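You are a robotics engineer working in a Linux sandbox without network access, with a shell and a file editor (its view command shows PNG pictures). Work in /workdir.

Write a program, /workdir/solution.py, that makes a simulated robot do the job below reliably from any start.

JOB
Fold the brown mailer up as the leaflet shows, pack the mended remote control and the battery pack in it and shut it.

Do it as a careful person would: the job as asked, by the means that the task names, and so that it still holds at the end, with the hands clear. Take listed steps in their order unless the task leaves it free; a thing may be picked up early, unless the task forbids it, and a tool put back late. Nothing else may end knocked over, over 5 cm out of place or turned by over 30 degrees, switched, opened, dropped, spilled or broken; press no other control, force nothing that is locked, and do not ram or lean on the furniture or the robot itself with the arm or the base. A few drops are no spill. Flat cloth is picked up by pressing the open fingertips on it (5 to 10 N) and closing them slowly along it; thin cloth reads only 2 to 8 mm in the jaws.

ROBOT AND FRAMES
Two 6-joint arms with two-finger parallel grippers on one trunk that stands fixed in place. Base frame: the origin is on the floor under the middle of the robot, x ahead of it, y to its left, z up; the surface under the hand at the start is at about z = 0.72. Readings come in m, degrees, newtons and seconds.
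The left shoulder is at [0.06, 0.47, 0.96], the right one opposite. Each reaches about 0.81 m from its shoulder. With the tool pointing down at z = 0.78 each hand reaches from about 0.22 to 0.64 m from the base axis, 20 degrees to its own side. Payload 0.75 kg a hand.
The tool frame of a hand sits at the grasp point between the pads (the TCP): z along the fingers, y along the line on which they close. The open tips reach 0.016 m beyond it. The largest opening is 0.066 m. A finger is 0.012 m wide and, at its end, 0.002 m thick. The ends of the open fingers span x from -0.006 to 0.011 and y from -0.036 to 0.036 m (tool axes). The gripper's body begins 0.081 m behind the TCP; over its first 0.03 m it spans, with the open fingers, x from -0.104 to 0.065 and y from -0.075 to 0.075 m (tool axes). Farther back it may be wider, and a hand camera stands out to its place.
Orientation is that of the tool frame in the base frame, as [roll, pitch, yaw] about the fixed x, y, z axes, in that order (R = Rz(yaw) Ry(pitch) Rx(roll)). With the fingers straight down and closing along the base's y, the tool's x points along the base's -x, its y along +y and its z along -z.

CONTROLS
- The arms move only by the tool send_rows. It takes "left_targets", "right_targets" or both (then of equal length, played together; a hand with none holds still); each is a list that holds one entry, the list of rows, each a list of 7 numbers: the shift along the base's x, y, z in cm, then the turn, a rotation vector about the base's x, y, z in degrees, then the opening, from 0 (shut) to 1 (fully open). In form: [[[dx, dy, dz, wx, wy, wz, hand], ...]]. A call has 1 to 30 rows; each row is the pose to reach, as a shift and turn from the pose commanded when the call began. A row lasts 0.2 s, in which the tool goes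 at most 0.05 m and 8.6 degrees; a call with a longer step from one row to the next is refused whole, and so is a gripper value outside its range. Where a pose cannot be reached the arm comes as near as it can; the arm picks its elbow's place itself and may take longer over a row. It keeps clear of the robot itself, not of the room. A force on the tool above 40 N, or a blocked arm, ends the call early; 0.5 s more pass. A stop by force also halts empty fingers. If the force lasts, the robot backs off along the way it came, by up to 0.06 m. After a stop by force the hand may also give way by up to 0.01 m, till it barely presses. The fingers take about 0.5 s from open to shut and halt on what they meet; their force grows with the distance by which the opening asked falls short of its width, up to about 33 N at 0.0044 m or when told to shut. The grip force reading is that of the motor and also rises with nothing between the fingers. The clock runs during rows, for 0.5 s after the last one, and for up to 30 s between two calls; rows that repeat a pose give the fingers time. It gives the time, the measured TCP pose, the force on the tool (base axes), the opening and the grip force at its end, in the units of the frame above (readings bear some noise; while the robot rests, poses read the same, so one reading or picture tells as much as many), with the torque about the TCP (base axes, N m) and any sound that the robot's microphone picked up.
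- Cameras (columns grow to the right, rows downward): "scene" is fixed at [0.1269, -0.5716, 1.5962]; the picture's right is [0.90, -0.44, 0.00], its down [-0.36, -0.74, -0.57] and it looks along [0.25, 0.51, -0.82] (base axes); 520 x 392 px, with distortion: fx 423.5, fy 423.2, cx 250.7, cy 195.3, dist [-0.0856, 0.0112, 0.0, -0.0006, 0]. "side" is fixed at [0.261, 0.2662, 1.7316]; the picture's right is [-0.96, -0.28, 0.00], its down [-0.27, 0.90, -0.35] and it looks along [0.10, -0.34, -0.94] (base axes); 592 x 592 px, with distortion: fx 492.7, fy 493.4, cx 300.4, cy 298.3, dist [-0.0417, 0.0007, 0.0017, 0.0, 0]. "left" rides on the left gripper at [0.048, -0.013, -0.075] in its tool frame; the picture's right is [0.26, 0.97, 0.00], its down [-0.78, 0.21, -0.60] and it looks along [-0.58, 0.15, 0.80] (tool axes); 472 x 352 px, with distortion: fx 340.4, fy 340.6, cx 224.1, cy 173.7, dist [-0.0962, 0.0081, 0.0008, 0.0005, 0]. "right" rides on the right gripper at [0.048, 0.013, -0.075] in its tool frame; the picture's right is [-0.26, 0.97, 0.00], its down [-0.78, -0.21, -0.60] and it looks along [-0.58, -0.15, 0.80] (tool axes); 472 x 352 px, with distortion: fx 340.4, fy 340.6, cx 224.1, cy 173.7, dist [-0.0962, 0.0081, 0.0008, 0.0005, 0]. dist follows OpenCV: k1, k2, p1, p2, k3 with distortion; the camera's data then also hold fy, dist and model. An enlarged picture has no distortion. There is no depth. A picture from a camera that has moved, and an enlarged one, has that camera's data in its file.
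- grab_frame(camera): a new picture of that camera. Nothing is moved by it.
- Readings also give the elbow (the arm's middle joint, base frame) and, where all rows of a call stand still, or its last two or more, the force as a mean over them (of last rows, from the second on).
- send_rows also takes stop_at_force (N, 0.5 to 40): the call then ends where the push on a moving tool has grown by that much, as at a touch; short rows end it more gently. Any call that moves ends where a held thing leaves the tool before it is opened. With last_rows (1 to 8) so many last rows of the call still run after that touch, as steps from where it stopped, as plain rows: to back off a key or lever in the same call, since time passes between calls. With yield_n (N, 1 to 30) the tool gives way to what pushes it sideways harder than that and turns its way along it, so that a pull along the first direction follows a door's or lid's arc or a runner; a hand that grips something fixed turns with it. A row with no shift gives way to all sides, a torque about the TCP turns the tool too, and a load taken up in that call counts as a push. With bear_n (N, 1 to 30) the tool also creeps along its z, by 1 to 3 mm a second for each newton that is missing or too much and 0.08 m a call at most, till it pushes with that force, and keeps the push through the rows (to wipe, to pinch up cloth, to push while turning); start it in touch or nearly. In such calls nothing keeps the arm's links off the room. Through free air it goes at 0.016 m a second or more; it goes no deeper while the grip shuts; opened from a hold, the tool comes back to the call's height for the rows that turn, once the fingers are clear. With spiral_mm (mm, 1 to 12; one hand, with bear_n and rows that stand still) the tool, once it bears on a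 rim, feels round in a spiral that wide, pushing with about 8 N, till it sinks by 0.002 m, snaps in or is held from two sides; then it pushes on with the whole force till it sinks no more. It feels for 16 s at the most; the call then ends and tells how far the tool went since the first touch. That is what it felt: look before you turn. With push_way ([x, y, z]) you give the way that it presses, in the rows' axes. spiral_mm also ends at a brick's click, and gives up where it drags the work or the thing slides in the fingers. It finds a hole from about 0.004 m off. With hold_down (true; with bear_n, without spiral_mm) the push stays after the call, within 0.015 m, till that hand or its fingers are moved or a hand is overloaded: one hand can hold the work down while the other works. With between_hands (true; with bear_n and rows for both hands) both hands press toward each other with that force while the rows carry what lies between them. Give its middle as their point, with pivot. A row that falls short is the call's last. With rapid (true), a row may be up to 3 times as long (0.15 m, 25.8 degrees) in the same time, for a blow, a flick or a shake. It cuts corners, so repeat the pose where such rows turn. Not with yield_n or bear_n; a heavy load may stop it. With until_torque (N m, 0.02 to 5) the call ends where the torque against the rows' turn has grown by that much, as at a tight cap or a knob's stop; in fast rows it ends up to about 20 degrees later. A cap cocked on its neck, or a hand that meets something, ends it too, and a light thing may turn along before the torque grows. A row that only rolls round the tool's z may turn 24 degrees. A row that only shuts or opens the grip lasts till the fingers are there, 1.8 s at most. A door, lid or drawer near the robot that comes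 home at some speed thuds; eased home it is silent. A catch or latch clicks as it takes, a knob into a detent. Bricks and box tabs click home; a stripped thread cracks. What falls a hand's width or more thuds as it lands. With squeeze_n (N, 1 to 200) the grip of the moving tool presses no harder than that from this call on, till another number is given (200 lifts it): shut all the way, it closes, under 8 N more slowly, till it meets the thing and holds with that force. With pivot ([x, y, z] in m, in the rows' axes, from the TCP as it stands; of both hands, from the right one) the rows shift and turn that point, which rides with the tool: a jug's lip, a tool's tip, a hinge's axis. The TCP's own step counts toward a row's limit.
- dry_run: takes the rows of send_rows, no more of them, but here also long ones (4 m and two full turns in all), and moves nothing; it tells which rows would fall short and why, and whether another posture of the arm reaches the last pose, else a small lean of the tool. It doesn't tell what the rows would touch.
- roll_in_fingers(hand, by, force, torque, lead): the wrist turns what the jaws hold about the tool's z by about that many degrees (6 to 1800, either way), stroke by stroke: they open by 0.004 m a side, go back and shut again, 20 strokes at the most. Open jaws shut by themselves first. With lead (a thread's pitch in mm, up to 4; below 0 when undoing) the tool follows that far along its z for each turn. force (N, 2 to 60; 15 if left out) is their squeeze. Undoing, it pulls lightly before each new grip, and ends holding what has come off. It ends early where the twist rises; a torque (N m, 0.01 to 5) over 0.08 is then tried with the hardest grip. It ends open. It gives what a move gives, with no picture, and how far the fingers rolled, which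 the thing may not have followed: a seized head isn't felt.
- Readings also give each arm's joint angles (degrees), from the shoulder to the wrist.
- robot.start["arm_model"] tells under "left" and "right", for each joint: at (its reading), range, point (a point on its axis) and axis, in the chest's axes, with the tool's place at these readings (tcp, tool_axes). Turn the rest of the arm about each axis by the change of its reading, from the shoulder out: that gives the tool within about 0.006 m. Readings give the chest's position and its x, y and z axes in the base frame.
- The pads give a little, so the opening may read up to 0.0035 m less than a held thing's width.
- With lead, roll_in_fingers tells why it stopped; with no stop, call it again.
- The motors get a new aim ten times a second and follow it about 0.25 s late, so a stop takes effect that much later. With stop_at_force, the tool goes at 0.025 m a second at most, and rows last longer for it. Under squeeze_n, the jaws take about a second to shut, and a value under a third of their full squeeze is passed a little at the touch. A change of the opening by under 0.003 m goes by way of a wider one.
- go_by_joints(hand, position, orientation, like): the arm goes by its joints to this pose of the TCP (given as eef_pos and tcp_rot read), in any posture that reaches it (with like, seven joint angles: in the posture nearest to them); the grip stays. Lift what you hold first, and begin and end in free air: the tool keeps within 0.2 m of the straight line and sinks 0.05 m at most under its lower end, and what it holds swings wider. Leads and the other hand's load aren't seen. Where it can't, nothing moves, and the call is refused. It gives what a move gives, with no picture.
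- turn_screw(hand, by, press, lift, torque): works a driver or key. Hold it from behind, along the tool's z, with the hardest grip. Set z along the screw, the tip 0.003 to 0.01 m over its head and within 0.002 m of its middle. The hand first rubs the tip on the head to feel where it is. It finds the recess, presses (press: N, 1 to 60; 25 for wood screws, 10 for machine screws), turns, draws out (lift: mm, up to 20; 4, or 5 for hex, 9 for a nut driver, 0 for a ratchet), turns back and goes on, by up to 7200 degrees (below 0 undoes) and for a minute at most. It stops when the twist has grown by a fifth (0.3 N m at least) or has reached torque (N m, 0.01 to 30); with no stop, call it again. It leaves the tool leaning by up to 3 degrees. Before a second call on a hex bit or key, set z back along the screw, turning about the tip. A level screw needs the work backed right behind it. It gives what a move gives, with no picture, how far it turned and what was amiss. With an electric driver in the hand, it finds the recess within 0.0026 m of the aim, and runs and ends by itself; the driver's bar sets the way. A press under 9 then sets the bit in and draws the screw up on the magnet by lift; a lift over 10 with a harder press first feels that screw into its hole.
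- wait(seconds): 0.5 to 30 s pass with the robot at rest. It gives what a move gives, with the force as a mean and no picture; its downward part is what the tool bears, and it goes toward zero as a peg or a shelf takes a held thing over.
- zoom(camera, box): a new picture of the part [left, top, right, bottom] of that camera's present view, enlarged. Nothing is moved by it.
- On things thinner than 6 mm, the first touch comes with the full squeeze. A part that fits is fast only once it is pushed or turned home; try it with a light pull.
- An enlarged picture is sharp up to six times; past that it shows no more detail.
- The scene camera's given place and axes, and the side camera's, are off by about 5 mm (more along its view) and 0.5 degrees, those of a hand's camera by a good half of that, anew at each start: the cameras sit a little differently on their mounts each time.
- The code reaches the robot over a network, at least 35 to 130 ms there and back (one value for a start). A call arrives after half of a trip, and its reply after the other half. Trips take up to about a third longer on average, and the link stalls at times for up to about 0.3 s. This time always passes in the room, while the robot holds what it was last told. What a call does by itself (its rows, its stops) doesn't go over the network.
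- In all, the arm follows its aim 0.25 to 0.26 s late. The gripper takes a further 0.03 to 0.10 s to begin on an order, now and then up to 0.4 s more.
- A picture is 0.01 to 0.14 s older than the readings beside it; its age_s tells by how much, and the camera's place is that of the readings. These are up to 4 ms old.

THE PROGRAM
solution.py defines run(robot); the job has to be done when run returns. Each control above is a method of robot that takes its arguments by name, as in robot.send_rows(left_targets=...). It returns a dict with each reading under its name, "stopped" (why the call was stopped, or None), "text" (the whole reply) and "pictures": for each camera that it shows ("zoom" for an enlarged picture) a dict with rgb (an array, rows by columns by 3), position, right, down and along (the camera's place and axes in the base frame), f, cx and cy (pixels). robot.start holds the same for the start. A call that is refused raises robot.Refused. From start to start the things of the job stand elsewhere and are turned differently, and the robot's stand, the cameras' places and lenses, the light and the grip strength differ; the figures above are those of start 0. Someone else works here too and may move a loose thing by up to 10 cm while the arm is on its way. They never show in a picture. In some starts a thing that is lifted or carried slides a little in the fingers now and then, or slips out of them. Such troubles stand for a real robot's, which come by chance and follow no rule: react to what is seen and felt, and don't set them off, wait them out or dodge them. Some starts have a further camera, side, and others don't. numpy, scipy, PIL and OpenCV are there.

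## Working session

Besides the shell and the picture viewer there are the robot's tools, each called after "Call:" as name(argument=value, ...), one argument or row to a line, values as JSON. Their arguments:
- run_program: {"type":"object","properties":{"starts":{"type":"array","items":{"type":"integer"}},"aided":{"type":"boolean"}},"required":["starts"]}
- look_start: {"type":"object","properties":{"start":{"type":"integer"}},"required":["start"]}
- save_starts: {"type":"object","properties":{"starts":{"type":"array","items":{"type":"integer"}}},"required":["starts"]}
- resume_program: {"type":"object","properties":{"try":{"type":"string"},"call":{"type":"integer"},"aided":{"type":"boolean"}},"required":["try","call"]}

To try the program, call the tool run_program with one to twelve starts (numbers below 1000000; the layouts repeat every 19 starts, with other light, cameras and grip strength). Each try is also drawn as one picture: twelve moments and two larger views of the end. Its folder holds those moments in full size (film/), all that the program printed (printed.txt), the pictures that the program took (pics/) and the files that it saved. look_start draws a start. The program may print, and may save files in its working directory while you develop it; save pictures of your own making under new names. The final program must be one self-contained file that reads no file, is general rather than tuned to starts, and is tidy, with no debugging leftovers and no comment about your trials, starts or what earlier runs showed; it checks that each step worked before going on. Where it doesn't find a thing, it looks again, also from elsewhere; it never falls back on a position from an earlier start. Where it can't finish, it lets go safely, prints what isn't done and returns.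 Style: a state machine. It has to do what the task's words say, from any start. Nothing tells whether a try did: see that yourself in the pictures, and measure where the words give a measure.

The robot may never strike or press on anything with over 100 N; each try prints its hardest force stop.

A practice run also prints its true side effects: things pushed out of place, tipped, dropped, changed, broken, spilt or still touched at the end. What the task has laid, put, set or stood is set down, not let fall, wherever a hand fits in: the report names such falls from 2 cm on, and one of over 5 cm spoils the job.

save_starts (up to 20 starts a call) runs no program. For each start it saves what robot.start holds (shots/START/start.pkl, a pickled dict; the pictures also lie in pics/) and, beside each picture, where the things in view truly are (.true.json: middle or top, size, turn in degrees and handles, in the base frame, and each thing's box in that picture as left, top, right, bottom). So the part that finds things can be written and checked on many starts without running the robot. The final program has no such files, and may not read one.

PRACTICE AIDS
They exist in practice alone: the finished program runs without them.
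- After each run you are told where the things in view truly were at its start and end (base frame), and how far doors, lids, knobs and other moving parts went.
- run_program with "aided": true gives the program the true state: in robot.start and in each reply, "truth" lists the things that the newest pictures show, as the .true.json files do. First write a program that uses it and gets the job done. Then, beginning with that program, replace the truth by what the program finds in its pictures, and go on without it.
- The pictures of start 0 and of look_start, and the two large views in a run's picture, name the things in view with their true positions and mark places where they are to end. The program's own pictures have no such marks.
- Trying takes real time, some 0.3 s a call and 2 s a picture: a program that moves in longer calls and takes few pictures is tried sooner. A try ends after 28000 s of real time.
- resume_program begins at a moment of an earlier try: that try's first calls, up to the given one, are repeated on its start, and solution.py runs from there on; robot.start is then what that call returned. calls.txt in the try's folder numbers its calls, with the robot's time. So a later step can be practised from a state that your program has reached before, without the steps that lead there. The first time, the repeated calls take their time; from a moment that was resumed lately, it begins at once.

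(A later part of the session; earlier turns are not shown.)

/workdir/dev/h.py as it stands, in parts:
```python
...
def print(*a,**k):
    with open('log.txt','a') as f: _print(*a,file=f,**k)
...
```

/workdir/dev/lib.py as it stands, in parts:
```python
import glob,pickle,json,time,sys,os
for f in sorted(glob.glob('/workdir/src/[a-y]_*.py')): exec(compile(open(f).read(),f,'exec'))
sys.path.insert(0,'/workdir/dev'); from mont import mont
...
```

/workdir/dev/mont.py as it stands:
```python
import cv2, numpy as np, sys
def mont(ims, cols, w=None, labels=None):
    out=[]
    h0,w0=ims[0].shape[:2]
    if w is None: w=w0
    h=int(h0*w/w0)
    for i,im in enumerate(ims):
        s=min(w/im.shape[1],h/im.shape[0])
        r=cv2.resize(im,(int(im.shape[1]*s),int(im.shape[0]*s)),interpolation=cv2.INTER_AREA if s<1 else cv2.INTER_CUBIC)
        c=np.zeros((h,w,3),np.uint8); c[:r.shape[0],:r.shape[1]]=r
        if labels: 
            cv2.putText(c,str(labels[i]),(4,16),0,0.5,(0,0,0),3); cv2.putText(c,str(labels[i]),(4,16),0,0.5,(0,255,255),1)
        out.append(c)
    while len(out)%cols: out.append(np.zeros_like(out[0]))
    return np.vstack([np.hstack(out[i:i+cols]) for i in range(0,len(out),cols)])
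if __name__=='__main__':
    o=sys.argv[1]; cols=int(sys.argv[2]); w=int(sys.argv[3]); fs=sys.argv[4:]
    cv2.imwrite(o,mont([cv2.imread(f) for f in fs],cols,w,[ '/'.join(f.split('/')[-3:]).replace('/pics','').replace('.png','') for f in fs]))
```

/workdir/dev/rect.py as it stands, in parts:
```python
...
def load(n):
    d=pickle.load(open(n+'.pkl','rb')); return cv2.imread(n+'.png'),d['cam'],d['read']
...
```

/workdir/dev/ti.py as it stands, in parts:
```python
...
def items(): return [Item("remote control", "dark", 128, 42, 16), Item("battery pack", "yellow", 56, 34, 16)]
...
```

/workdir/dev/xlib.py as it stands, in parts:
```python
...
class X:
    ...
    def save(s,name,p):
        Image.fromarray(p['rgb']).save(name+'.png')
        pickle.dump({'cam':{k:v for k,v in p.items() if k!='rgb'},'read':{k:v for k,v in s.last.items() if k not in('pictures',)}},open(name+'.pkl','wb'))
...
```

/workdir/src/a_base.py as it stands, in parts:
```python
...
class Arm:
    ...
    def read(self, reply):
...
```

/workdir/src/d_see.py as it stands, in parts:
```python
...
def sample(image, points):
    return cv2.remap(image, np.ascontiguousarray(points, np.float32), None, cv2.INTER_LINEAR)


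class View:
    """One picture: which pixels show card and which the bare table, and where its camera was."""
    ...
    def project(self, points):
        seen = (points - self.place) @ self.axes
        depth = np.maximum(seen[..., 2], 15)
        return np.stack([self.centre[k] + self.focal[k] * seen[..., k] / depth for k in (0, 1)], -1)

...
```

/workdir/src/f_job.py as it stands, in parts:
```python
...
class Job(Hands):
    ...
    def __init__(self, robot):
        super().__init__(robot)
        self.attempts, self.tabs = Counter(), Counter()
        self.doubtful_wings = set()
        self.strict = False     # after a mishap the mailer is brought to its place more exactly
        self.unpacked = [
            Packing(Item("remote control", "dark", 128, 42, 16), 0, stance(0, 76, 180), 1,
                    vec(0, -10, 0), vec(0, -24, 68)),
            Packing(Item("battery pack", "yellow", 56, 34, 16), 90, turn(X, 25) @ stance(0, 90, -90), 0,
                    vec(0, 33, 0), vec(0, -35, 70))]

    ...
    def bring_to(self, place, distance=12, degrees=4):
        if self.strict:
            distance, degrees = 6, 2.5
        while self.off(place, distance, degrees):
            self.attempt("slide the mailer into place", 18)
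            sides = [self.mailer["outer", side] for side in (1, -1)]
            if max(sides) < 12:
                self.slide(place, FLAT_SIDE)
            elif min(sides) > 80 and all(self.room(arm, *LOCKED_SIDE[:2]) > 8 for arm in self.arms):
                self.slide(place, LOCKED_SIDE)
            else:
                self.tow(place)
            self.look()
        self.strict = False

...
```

```bash
cd /workdir; for s in 33 34 37; do echo == $s; grep -n -B4 -A4 "STOP" runs/089_start$s/log.txt | cut -c1-170 | head -60; done; for d in runs/089*; do echo $d; tail -3 $d/log.txt | cut -c1-170; done
```

```text
== 33
11--- m7 front_wall (call 79)
12-look08 132s [376.2   1.4 -90.2] back=31 | err [-0.4  0.   0. ]  q0.95 
13-look09 147s [372.5   2.7 -89.7] front=15 Rfe=0 Lfe=1 | err [-0.8 -0.3 -0. ]  q0.95 
14-look10 157s [381.6  -0.4 -90. ]  | err [-0.8  0.1 -0.1] Lt=-4 q0.95 
15:   STOP stopped in row 4 (left hand): the force on the tool passed its limit at 40 
16-front wall: stopped in row 4 (left hand): the force on the tool passed its limit at 40 N (the readings are from after the stop); the commanded pose is now the measured
17-look11 175s [390.4  -0.2 -89.2]  | err [-1.2 -0.1 -0. ]  q0.95 
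18-look12 200s [383.2  -0.7 -90.2]  | err [-0.8 -0.   0. ]  q0.96 
19-look13 236s [391.    1.  -88.2] front=85 Rfe=-7 Lfe=-7 | err [-0.1  0.  -0. ]  q0.90 
--
42-     raise_side:1440 l miss [ 0.7 -2.1 -0.2] F [ 3.5 -1.9  4.3] op 0.0 box [ 3.9 -5.4 -0.8] Lo=90 Lt=78 Li=10
43-     raise_side:1442 l miss [-1.3  1.4  0.3] F [-2.   2.8 -1.2] op 0.0 box [ 3.9 -5.3 -0.8] Lo=50 Lt=44
44-look21 512s [385.6  -4.2 -88.7] Ri=101 Lo=50 | err [ 0.2 -0.9  0.1] Ro=4 q0.74 
45-     roll_side:1456 l miss [ 0.8 -1.9 -2.2] F [ 3.1 -2.3  3. ] op 61.7 box [-0.3  1.1 -0. ] Lo=90 Lt=89 Li=13
46:   STOP stopped in row 21 (left hand): the held thing left the tool; the commanded 
47-   TEXT heard: click, click
48-     roll_side:1456 l miss [-0.3  1.6  3.4] F [0.7 1.9 0.8] op 9.9 box [ 0.9 -0.   0.5] Lo=90 Lt=80 Li=99
49-     roll_side:1457 l miss [-0.1  1.7  3.9] F [-0.1  0.3  4.2] op 8.6 box [ 0.9 -0.   0.5] Lo=90 Lt=81 Li=100
50-     roll_side:1460 l miss [0.2 1.6 3.7] F [-1.1  1.1 10.1] op 8.7 box [ 0.9 -0.   0.5] Lo=90 Lt=81 Li=100
== 34
12-look08 136s [372.4   0.7 -89.9] back=33 | err [-0.7  0.   0.2] Rt=-4 q0.90 
13-look09 146s [381.1   1.6 -90.4]  | err [-0.5  0.1  0.1] Rt=-4 q0.93 
14-look10 162s [374.5   2.  -90.6] front=0 Rfe=0 Lfe=1 | err [-0.2  0.3  0.1] Rt=-4 Ri=4 q0.92 
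15-look11 175s [377.3   2.9 -89.8] front=0 Rfe=0 Lfe=1 | err [0.  0.2 0.2] Rt=-4 Ri=4 Lt=-4 q0.91 
16:   STOP stopped in row 2 (right hand): the force on the tool passed its limit at 43
17-front wall: stopped in row 2 (right hand): the force on the tool passed its limit at 43 N (the readings are from after the stop); the commanded pose is now the measure
18-look12 196s [375.    3.7 -89.7] front=13 | err [-1.2  0.3  0.1] Rt=-4 Lt=-15 Li=14 q0.91 
19-look13 220s [380.    1.5 -90.1]  | err [-1.   0.4  0.1] Rt=-4 Lt=-16 Li=13 q0.93 
20:   STOP stopped in row 4 (left hand): the force on the tool passed its limit at 40 
21-front wall: stopped in row 4 (left hand): the force on the tool passed its limit at 40 N (the readings are from after the stop); the commanded pose is now the measured
22-look14 237s [389.1   1.3 -89. ] front=16 | err [-1.1  0.3  0.1] Lt=-15 Li=13 q0.94 
23-look15 259s [385.2  -0.3 -89.6]  | err [-1.4  0.4  0.1] Lt=-16 Li=12 q0.94 
24-look16 294s [392.1   1.1 -88. ] front=84 Rfe=-1 Lfe=-1 | err [-0.5  0.3  0.2] Lt=-15 Li=12 q0.92 
== 37
10-look07 130s [313.6   3.4 -89.5] back=35 lid=3 | err [-0.4 -0.1 -0. ] Li=4 q0.93 
11--- m7 front_wall (call 80)
12-look08 140s [376.4   2.  -89.8] back=32 | err [-0.4 -0.2 -0.1]  q0.94 
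13-look09 156s [373.7   2.4 -89.9] front=15 Rfe=0 Lfe=1 | err [-0.7  0.1  0. ] Rt=-4 q0.95 
14:   STOP stopped in row 4 (left hand): the force on the tool passed its limit at 40 
15-front wall: stopped in row 4 (left hand): the force on the tool passed its limit at 40 N (the readings are from after the stop); the commanded pose is now the measured
16-look10 177s [383.5   3.7 -89.1]  | err [-0.9  0.  -0. ] Rt=-4 Lt=-4 Li=5 q0.95 
17-look11 226s [389.4   6.5 -87. ] front=85 Rfe=-8 Lfe=-8 | err [-0.4  0.1 -0. ] Rt=-4 Lt=-4 Li=5 q0.93 
18--- m11 back_wall (call 123)
--
27-     raise_side:1440 r miss [ 1.  -1.2 -0.3] F [ 5.3 -3.1  5.8] op 0.4 box [0.2 4.4 1.6] front=90 Ro=90 Rt=64 Ri=29
28-     raise_side:1442 r miss [-1.2 -0.7 -0.1] F [-2.6  3.8 -2.4] op 0.4 box [0.1 4.4 1.5] front=90 Ro=50 Rt=36 Ri=12 Lt=11
29-look17 447s [379.    6.2 -87.3] front=90 Rbe=90 Ro=50 | err [ 0.2 -0.2 -0. ] Lt=-4 Li=5 q0.89 
30-     roll_side:1456 r miss [-0.5 -0.4 -0.4] F [ 3.3 -1.6  3.6] op 60.8 box [-0.4 -0.3 -0.1] Ro=90 Rt=76 Ri=26
31:   STOP stopped in row 21 (right hand): the held thing left the tool; the commanded
32-     roll_side:1456 r miss [-1.5  3.2  6. ] F [1.7 2.  2.9] op 10.2 box [ 1.2  1.6 -0.2] Ro=90 Rt=69 Ri=109 Lt=11
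33-     roll_side:1457 r miss [-1.   3.3  6.4] F [1.7 0.8 7.3] op 8.4 box [ 1.5  1.5 -0.1] Ro=90 Rt=71 Ri=110 Lt=11
34-     roll_side:1460 r miss [-0.7  3.1  6.3] F [-1.   1.6 11.7] op 9.1 box [ 1.5  1.6 -0.2] Ro=90 Rt=77 Ri=103 Lt=11
35-   TEXT heard: click, click
--
39-     raise_side:1440 l miss [ 1.3  0.2 -1.1] F [ 3.8 -2.6  4.1] op 0.0 box [ 4.  -2.7 -1.6] Lo=90 Lt=77 Li=12
40-     raise_side:1442 l miss [ 0.9  2.  -0.2] F [-1.8  3.3 -1.8] op 0.0 box [ 3.9 -2.5 -1.5] Lo=50 Lt=43
41-look19 506s [381.    1.9 -89.9] Lo=50 | err [-0.3 -1.9  0. ] Ro=4 q0.72 
42-     roll_side:1456 l miss [ 1.8  0.3 -0.2] F [ 4.1 -1.8  3.2] op 61.1 box [0.3 2.1 0.5] Ro=90 Lo=90 Lt=85 Li=15
43:   STOP stopped in row 21 (left hand): the held thing left the tool; the commanded 
44-     roll_side:1456 l miss [0.9 4.9 4.9] F [0.8 1.3 1.8] op 10.0 box [1.3 1.6 1.1] Ro=90 Lo=90 Lt=79 Li=100
45-   TEXT heard: click, click
46-     roll_side:1457 l miss [1.2 4.8 5.4] F [2.9 0.  2.4] op 8.5 box [1.3 1.7 1.1] Ro=90 Lo=90 Lt=80 Li=100
47-     roll_side:1460 l miss [1.3 4.8 6.1] F [-0.7  2.1 12.6] op 9.0 box [1.2 1.5 1. ] Ro=90 Lo=90 Lt=80 Li=100
--
64-look33 761s [378.2   0.2 -86.8] back=87 lid=7 flap=52 Rw=91 Lw=92 | err [-0.3  0.5  0. ]  q0.87 
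65--- m28 shut (call 327)
66-     shut_lid:1599 l miss [-0.3 -0.6 -0.4] F [ 0.3  0.2 14.3] op 46.1 box [ 0.3 -0.6 -0. ] 
67-     lower_lid:1578 r miss [2.7 5.4 1.5] F [-3.6  2.9  0.4] op 36.2 box [ 0.  -0.6 -0.2] lid=29 flap=127
68:   STOP stopped in row 4 (right hand): the held thing left the tool; the commanded 
69-     lower_lid:1584 r miss [ 5.   4.  -0.2] F [-0.9  2.6  1.4] op 34.2 box [-3.6 -2.9 -1.8] lid=37 flap=135
70-     lower_lid:1584 r miss [ 3.3  1.  -2.4] F [ 1.5 -0.6  5.4] op 39.8 box [-4.5 -3.4 -2.3] lid=52 flap=130
71-     lower_lid:1584 r miss [ 3.7 -0.3 -3.4] F [0.3 1.5 3.3] op 38.9 box [-6.4 -4.4 -3.4] lid=67 flap=131
72-     lower_lid:1590 r miss [ 4.8  1.6 -3.2] F [-0.2  1.8  3.6] op 66.1 box [-7.6 -5.1 -4.2] lid=77 flap=99
runs/089_start24
     shut_lid:1611 l miss [ 0.3  1.9 -2.3] F [-3.   2.3 -2.7] op 65.8 box [-1.2  1.1  1.4] back=91 lid=91 Rw=91 Lw=89
look38 793s [362.4  -2.1 -90.8] back=91 lid=91 Rw=91 Lw=89 | err [-0.5  1.5 -0.1] lid=-5 Lo=4 q0.98 
The mailer is folded, packed and shut.
runs/089_start25
     shut_lid:1611 r miss [-2.1  0.2 -3.7] F [-1.4  1.8 -1.7] op 65.7 box [-2.6 -2.8 -0.9] back=91 lid=91
look32 715s [367.2  -0.9 -90.6] back=91 lid=91 Rw=90 Lw=93 | err [-0.4  0.3 -0. ] lid=-5 q0.99 
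The mailer is folded, packed and shut.
runs/089_start27
     shut_lid:1611 l miss [-2.   3.2 -0.6] F [-2.9  1.6 -2.2] op 65.7 box [-0.4 -1.   0.6] back=91 lid=91 Lw=92
look33 740s [366.3  -0.7 -89.8] back=91 lid=91 Rw=90 Lw=92 | err [ 0.2  1.7 -0.2] lid=-5 q0.83 
The mailer is folded, packed and shut.
runs/089_start28
     shut_lid:1611 l miss [ 0.3 -1.7 -4.5] F [-2.6  2.  -2.4] op 65.4 box [ 2.5 -1.  -1.1] lid=96 Rw=94
look38 797s [374.3  -6.1 -91.7] lid=96 Rw=94 Lw=91 | err [-0.   0.7  0.1] lid=-4 Rw=-4 q0.99 
The mailer is folded, packed and shut.
runs/089_start29
     shut_lid:1611 r miss [ 1.3  0.9 -3. ] F [-1.9  2.6 -2.1] op 66.1 box [-2.7 -2.6 -2.1] back=91 lid=91 Rw=93 Lw=91
look31 705s [375.2  -3.7 -90. ] back=91 lid=91 Rw=93 Lw=91 | err [-0.6  0.7  0.1] lid=-5 Ro=4 q0.95 
The mailer is folded, packed and shut.
runs/089_start33
     shut_lid:1611 r miss [ 2.   2.2 -1.9] F [-2.   2.6 -2.4] op 65.4 box [ 0.5 -0.1  0. ] back=91 lid=91 Rw=92 Lw=94
look36 786s [368.6  -2.  -89.9] back=91 lid=91 Rw=92 Lw=94 | err [-0.1  0.7 -0.1] lid=-4 Ro=4 Lw=-4 q0.96 
The mailer is folded, packed and shut.
runs/089_start34
     shut_lid:1611 l miss [ 1.2 -2.3 -0.9] F [-2.2  2.2 -2.2] op 65.8 box [ 0.8 -0.3 -0.3] back=91 lid=91 Lw=92
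look42 856s [366.5  -0.4 -90.4] back=91 lid=91 Rw=92 Lw=92 | err [0.1 0.6 0.2] lid=-4 Ro=4 q0.95 
The mailer is folded, packed and shut.
runs/089_start37
     shut_lid:1611 r miss [ 1.2  0.5 -1.6] F [-2.4  2.6 -2.4] op 65.4 box [-7.6 -4.9 -4.1] lid=90
look34 809s [370.5  -4.2 -90.9] back=91 lid=90 Rw=91 Lw=92 | err [0.2 0.8 0. ] lid=-4 q0.86 
The mailer is folded, packed and shut.
```

```bash
cd /workdir; ls runs/089_start33 | head -20; sed -n 1,3p runs/089_start33/calls.txt | cut -c1-400; grep -n -i "stop" runs/089_start33/calls.txt | cut -c1-400 | head; sed -n 100,108p runs/089_start33/calls.txt | cut -c1-500
```

```text
calls.txt
film
film.png
item24.pkl
item25.pkl
item26.pkl
item28.pkl
item29.pkl
item30.pkl
item31.pkl
item33.pkl
log.txt
look02.pkl
look03.pkl
look04.pkl
look05.pkl
look06.pkl
look07.pkl
look08.pkl
look09.pkl
1 2.8 s send_rows
2 3.6 s go_by_joints
3 4.4 s go_by_joints
100 154.8 s send_rows
101 157.2 s send_rows
102 157.3 s grab_frame
103 157.4 s grab_frame
104 160.1 s send_rows
105 160.8 s send_rows
106 161.6 s send_rows
107 162.8 s send_rows
108 164.3 s send_rows
```

```bash
cd /workdir; cat dev/ed.py
```

```text
def sub(f,*pairs):
    f='/workdir/'+(f if '/' in f else 'src/%s.py'%f); s=open(f).read()
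    for a,b in zip(pairs[::2],pairs[1::2]):
        assert s.count(a)==1,(f,a,s.count(a)); s=s.replace(a,b)
    open(f,'w').write(s)
def between(f,a,b,new):
    f='/workdir/'+(f if '/' in f else 'src/%s.py'%f); s=open(f).read(); i=s.index(a); j=s.index(b,i) if b else len(s); open(f,'w').write(s[:i]+new+s[j:])
```

```bash
cd /workdir; ls shots/17 shots/17/pics; python3 - <<'E'
import json,glob
for s in range(19):
    f=glob.glob('shots/%d/pics/*scene*.true.json'%s) or glob.glob('shots/%d/*scene*.true.json'%s)
    T=json.load(open(f[0]))
    T=T if isinstance(T,list) else T.get('things',T)
    o=[]
    for t in T:
        if 'brown mailer ' in t['name']: continue
        c=t.get('centre') or t.get('top'); o.append('%s(%.0f,%.0f;%.0f)'%(t['name'][:12],c[0]*1000,c[1]*1000,t.get('yaw',0)))
    print(s,' '.join(o))
E
```

```text
shots/17:
pics
start.pkl

shots/17/pics:
000_left.json
000_left.png
000_left.true.json
000_right.json
000_right.png
000_right.true.json
000_scene.json
000_scene.png
000_scene.true.json
000_side.json
000_side.png
000_side.true.json
0 brown mailer(339,45;-97) mended remot(270,-321;-86) battery pack(475,-362;-88)
1 brown mailer(324,-6;-129) mended remot(304,-343;-63) battery pack(454,-370;-108)
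2 brown mailer(326,12;-55) mended remot(248,-323;-93) battery pack(473,-335;-110)
3 brown mailer(323,57;-66) mended remot(320,-329;-111) battery pack(447,-333;-88)
4 brown mailer(281,7;-89) mended remot(332,-328;-115) battery pack(486,-394;-116)
5 brown mailer(292,44;-89) mended remot(331,-366;-85) battery pack(475,-388;-97)
6 brown mailer(311,39;-126) mended remot(312,-314;-109) battery pack(468,-324;-97)
7 brown mailer(295,55;-86) mended remot(278,-357;-94) battery pack(424,-351;-101)
8 brown mailer(284,66;-104) mended remot(264,-309;-106) battery pack(446,-315;-75)
9 brown mailer(344,85;-70) mended remot(303,-315;-121) battery pack(490,-317;-109)
10 brown mailer(297,23;-93) mended remot(319,-323;-59) battery pack(489,-375;-84)
11 brown mailer(316,-1;-84) mended remot(298,-304;-78) battery pack(422,-343;-92)
12 brown mailer(303,60;-104) mended remot(303,-299;-86) battery pack(410,-367;-90)
13 brown mailer(298,64;-64) mended remot(314,-312;-87) battery pack(427,-321;-62)
14 brown mailer(272,72;-81) mended remot(301,-344;-81) battery pack(444,-319;-80)
15 brown mailer(310,40;-105) mended remot(258,-320;-84) battery pack(487,-385;-76)
16 brown mailer(294,36;-110) mended remot(301,-346;-66) battery pack(474,-387;-115)
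17 brown mailer(270,232;-26) mended remot(447,-71;-64) battery pack(544,94;-33) mailer leafl(526,533;-41)
18 brown mailer(287,74;-96) mended remot(318,-318;-55) battery pack(450,-341;-64)
```

```bash
cd /workdir; python3 dev/mont.py view/m.png 2 600 shots/17/pics/000_scene.png shots/17/pics/000_side.png shots/17/pics/000_left.png shots/17/pics/000_right.png; python3 - <<'E'
import pickle
S=pickle.load(open('/workdir/shots/17/start.pkl','rb'))
for k,v in S.items():
    if k not in('pictures','arm_model','text'): print(k,v)
for n,p in S['pictures'].items(): print(n,p['position'],p['along'])
print(S['arm_model']['left'])
E
```

```text
stopped None
clock 0.0
left_eef_pos [0.4292, 0.4225, 1.0364]
left_tcp_rot [179.7, -1.2, 179.9]
left_wrist_force [0.5, -0.6, -1.0]
left_ft_torque [0.01, -0.01, 0.01]
left_opening 0.066
left_gripper_force 0.1
left_joint angles [7.4, 3.4, 0.0, 90.4, -0.1, 87.5, 7.3]
left_elbow [0.1396, 0.4565, 1.2558]
right_eef_pos [0.2875, -0.0045, 1.0529]
right_tcp_rot [-178.8, -0.7, -179.5]
right_wrist_force [0.4, -0.1, 0.3]
right_ft_torque [-0.03, 0.0, 0.01]
right_opening 0.066
right_gripper_force 0.0
right_joint angles [63.9, 41.1, 0.0, 28.2, 0.1, 112.0, 63.5]
right_elbow [0.1673, -0.2499, 1.1466]
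chest position [0.0, 0.0001, 0.9602]
chest axes [[1.0, 0.0, 0.0], [0.0, 1.0, 0.0], [0.0, 0.0, 1.0]]
scene [0.9236 0.1897 1.5334] [-0.6505 -0.0645 -0.7567]
right [0.2411 0.0092 1.127 ] [ 0.5698 -0.1639 -0.8053]
left [0.3827 0.4096 1.1128] [ 0.5603  0.157  -0.8133]
side [ 0.2688 -0.1317  1.7279] [ 0.0686  0.2658 -0.9616]
{'at': [7.41, 3.39, 0.0, 90.39, -0.12, 87.5, 7.29], 'range': [[-175.0, 175.0], [-104.0, 70.0], [0.0, 0.0], [2.0, 178.0], [-175.0, 175.0], [-105.0, 126.0], [-175.0, 175.0]], 'point': [[0.06, 0.47, -0.048], [0.06, 0.47, 0.0], [0.06, 0.47, 0.0], [0.1365, 0.4601, 0.296], [0.3344, 0.4343, 0.2828], [0.4334, 0.4215, 0.2762], [0.4311, 0.422, 0.1715]], 'axis': [[0.0, 0.0, -1.0], [0.1289, 0.9917, 0.0], [0.0, 0.0, 0.0], [0.1289, 0.9917, 0.0], [-0.9895, 0.1286, 0.0658], [0.129, 0.9916, 0.0021], [0.0218, -0.0049, 0.9997]], 'slides': [False, False, False, False, False, False, False], 'tcp': [0.4291, 0.4224, 0.0765], 'tool_axes': [[-0.9998, 0.0013, 0.0211], [0.0015, 1.0, 0.0049], [-0.0211, 0.0049, -0.9998]]}
```

View /workdir/view/m.png

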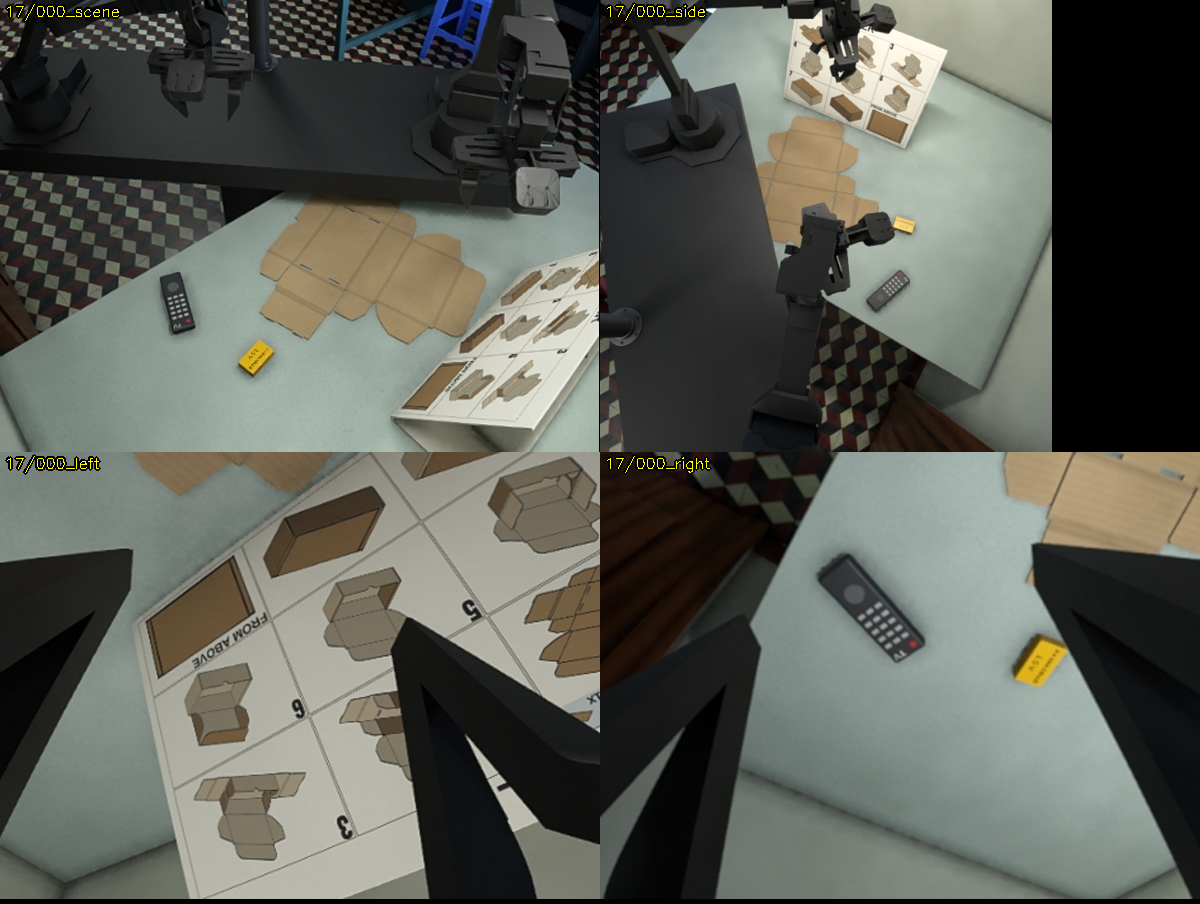

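```bash
cd /workdir; cat dev/lib.py dev/ld.py | head -40; cat > /tmp/top.py <<'E'
import sys,pickle,glob
exec(''.join(open(f).read() for f in sorted(glob.glob('/workdir/src/[a-y]_*.py'))))
from PIL import Image
outs=[]
for s in sys.argv[1:]:
    s,cam=s.split(':')
    S=pickle.load(open('/workdir/shots/%s/start.pkl'%s,'rb')); v=View(S['pictures'][cam])
    ys,xs=np.meshgrid(np.arange(800,-700,-2.),np.arange(1000,0,-2.))
    P=np.dstack([xs,ys,np.full(xs.shape,720.)]); im=sample(v.rgb,v.project(P)).copy()
    for x in range(0,1001,100): cv2.line(im,(0,(1000-x)//2),(750,(1000-x)//2),(255,0,0),1); cv2.putText(im,str(x),(2,(1000-x)//2-2),0,.4,(255,255,0))
    for y in range(-700,801,100): cv2.line(im,((800-y)//2,0),((800-y)//2,500),(255,0,0),1); cv2.putText(im,str(y),((800-y)//2+2,495),0,.4,(255,255,0))
    outs.append(im)
Image.fromarray(np.vstack(outs)).save('/workdir/view/m.png')
E
python3 /tmp/top.py 17:scene 0:side
```

```text
import glob,pickle,json,time,sys,os
for f in sorted(glob.glob('/workdir/src/[a-y]_*.py')): exec(compile(open(f).read(),f,'exec'))
sys.path.insert(0,'/workdir/dev'); from mont import mont
np.set_printoptions(precision=1,suppress=True,linewidth=190)
def overlay(v,m,scale=2):
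    im=cv2.resize(v.rgb[...,::-1].copy(),None,fx=scale,fy=scale,interpolation=cv2.INTER_CUBIC)
    im=np.clip(255*(im/255.)**0.75,0,255).astype(np.uint8)
    pts,panel,tg,nr,w=v.matches(m.frames(),2); px=v.project(pts)
    for p,t,ww in zip(px,tg,w):
        ok=ww>0 and np.linalg.norm(p-t)<1.5
        cv2.circle(im,tuple(np.round((p+0.5)*scale-0.5).astype(int).tolist()),1,((0,255,0) if ww>0.5 else (255,255,0)) if ok else (0,0,255),-1)
    return im
exec(open('/workdir/dev/lib.py').read())
def short(n): return n if isinstance(n,str) else ('R' if n[1]>0 else 'L')+''.join(w[0] for w in n[0].split())
def load(f):
    d=pickle.load(open(f,'rb')); vs=[]; arms={}
    for p,a in d['views']:
        p=dict(p,rgb=cv2.imdecode(np.frombuffer(p['rgb'],np.uint8),1)); arm=None
        if a: arm=arms.setdefault(a['name'],Arm.__new__(Arm)); arm.__dict__.update(a)
        vs.append(View(p,arm))
    d['views']=vs; d['arms']=list(arms.values()); return d
def mk(st): m=Mailer(0,0,0); m.state[:]=st; return m
def tstate(d): return np.where(d['known'],d['truth'],d['before'])
def show(st,known=None,lim=3): return ' '.join('%s=%.0f'%(short(n),st[figure(n)]) for n in NAMES[1:] if (known is None or known[figure(n)]) and abs(st[figure(n)])>=lim)
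def grid_im(ims,cols,out):
    while len(ims)%cols: ims.append(ims[0]*0)
    cv2.imwrite(out,np.vstack([np.hstack(ims[i:i+cols]) for i in range(0,len(ims),cols)]))
```

View /workdir/view/m.png

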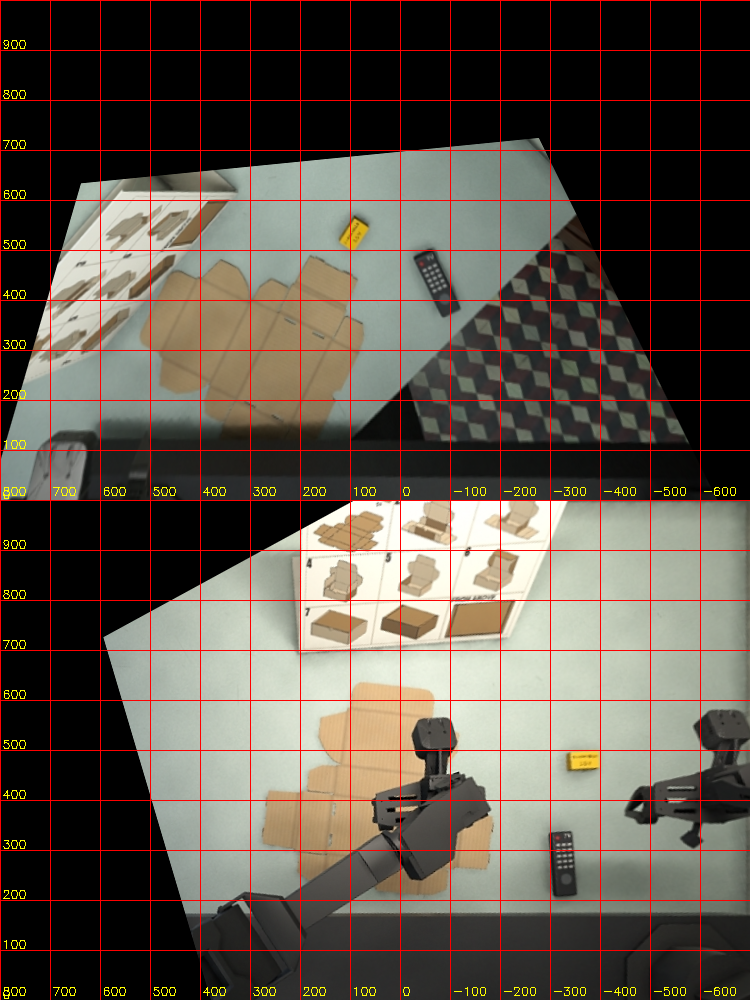

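```bash
cd /workdir; cat > dev/att.py <<'E'
import sys,glob,pickle
exec(open('/workdir/dev/lib.py').read())
AB={'slide the mailer into place':'slide'}
for r in sys.argv[1:]:
  for d in sorted(glob.glob('/workdir/runs/%s_start*'%r)):
    f=sorted(glob.glob(d+'/mark*.pkl'))
    if not f: continue
    S=pickle.load(open(f[-1],'rb'))
    print(d[-11:],S['state'],'%.0fs'%S['clock'],'; '.join('%s %d'%(AB.get(k,k.replace('the ','')),v) for k,v in S['attempts'].items() if v>1 or 'mishap' in k or 'press' in k or 'upright' in k))
E
python3 dev/att.py 085 088 089; grep -h -B3 "click" runs/089*/log.txt | grep -c click; for d in runs/089*; do echo $d $(grep -A1 "click" $d/log.txt | grep -o "heard.*\|roll_side:[0-9]* .\|[RL]t=[789][0-9]" | tr '\n' ' '); done
```

```text
/085_start1 shut 1542s slide 11; lift right side 3; lift left side 2; go on after mishaps 2; lift front wall 3; fold back wall up 2; fold right ears in 3; set walls upright 3; pack remote control 2; fold lid's flaps with right hand 2; shut lid 4
085_start11 shut 1191s slide 3; lift right side 2; fold back wall up 2; set walls upright 3; lock left side wall 2; press left tabs home 3; shut lid 4; go on after mishaps 3
085_start12 shut 1102s slide 4; fold back wall up 2; set walls upright 3; shut lid 4; go on after mishaps 4
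085_start13 shut 1159s slide 4; fold back wall up 2; set walls upright 3; lock left side wall 2; shut lid 4; go on after mishaps 1
085_start14 shut 1486s slide 14; lift right side 2; lift left side 2; fold back wall up 2; set walls upright 3; press right tabs home 5; lock left side wall 2; fold lid's flaps with right hand 2; shut lid 2; go on after mishaps 8
085_start16 back_wall 414s slide 3; fold back wall up 4; go on after mishaps 4
/085_start2 shut 947s slide 3; lift left side 2; go on after mishaps 1; fold back wall up 2; set walls upright 3
/085_start4 shut 1447s slide 10; lift right side 2; lift left side 2; fold back wall up 2; set walls upright 3; press right tabs home 6; lock left side wall 3; go on after mishaps 8; fold lid's flaps with right hand 2; shut lid 2
088_start22 lid_flaps 966s slide 7; lift lid off table 2; go on after mishaps 5; set walls upright 3; fold lid's flaps with left hand 5
088_start24 side_walls 562s slide 3; set walls upright 3; lock right side wall 4
088_start25 side_walls 581s slide 5; set walls upright 3; lock right side wall 4
088_start26 lid_flaps 1000s slide 5; set walls upright 3; press right tabs home 1; pack remote control 2; go on after mishaps 5; fold lid's flaps with left hand 2; fold lid's flaps with right hand 5
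088_start27 pack 564s slide 4; set walls upright 3; press right tabs home 1
088_start28 side_walls 725s slide 6; lift lid off table 2; set walls upright 3; lock left side wall 4; go on after mishaps 3
089_start24 shut 793s slide 5; lift right side 2; set walls upright 1; pack battery pack 2; go on after mishaps 1
089_start25 shut 715s slide 4; set walls upright 1
089_start27 shut 740s slide 5; set walls upright 1
089_start28 shut 797s slide 6; lift lid off table 2; set walls upright 1
089_start29 shut 705s slide 3; set walls upright 1
089_start33 shut 786s slide 7; fold front wall up 2; go on after mishaps 1; set walls upright 1
089_start34 shut 856s slide 8; lift front wall 3; go on after mishaps 2; fold front wall up 2; set walls upright 1; pack battery pack 2
089_start37 shut 809s slide 4; fold front wall up 2; go on after mishaps 1; set walls upright 1; fold lid's flaps with right hand 2
16
runs/089_start24 heard: click, click roll_side:1460 r Rt=80 heard: click, click roll_side:1460 l Lt=80
runs/089_start25 heard: click, click roll_side:1460 r Rt=80 heard: click, click roll_side:1460 l Lt=80
runs/089_start27 heard: click, click roll_side:1460 r Rt=80 heard: click, click roll_side:1460 l Lt=80
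runs/089_start28 heard: click, click roll_side:1460 r Rt=80 heard: click, click roll_side:1460 l Lt=80
runs/089_start29 heard: click, click roll_side:1460 r Rt=80 heard: click, click roll_side:1460 l Lt=81
runs/089_start33 heard: click, click roll_side:1460 r Rt=80 heard: click, click roll_side:1456 l Lt=80
runs/089_start34 heard: click, click roll_side:1460 r Rt=81 heard: click, click roll_side:1460 l Lt=80
runs/089_start37 heard: click, click roll_side:1460 r Rt=80 heard: click, click roll_side:1457 l Lt=80
```

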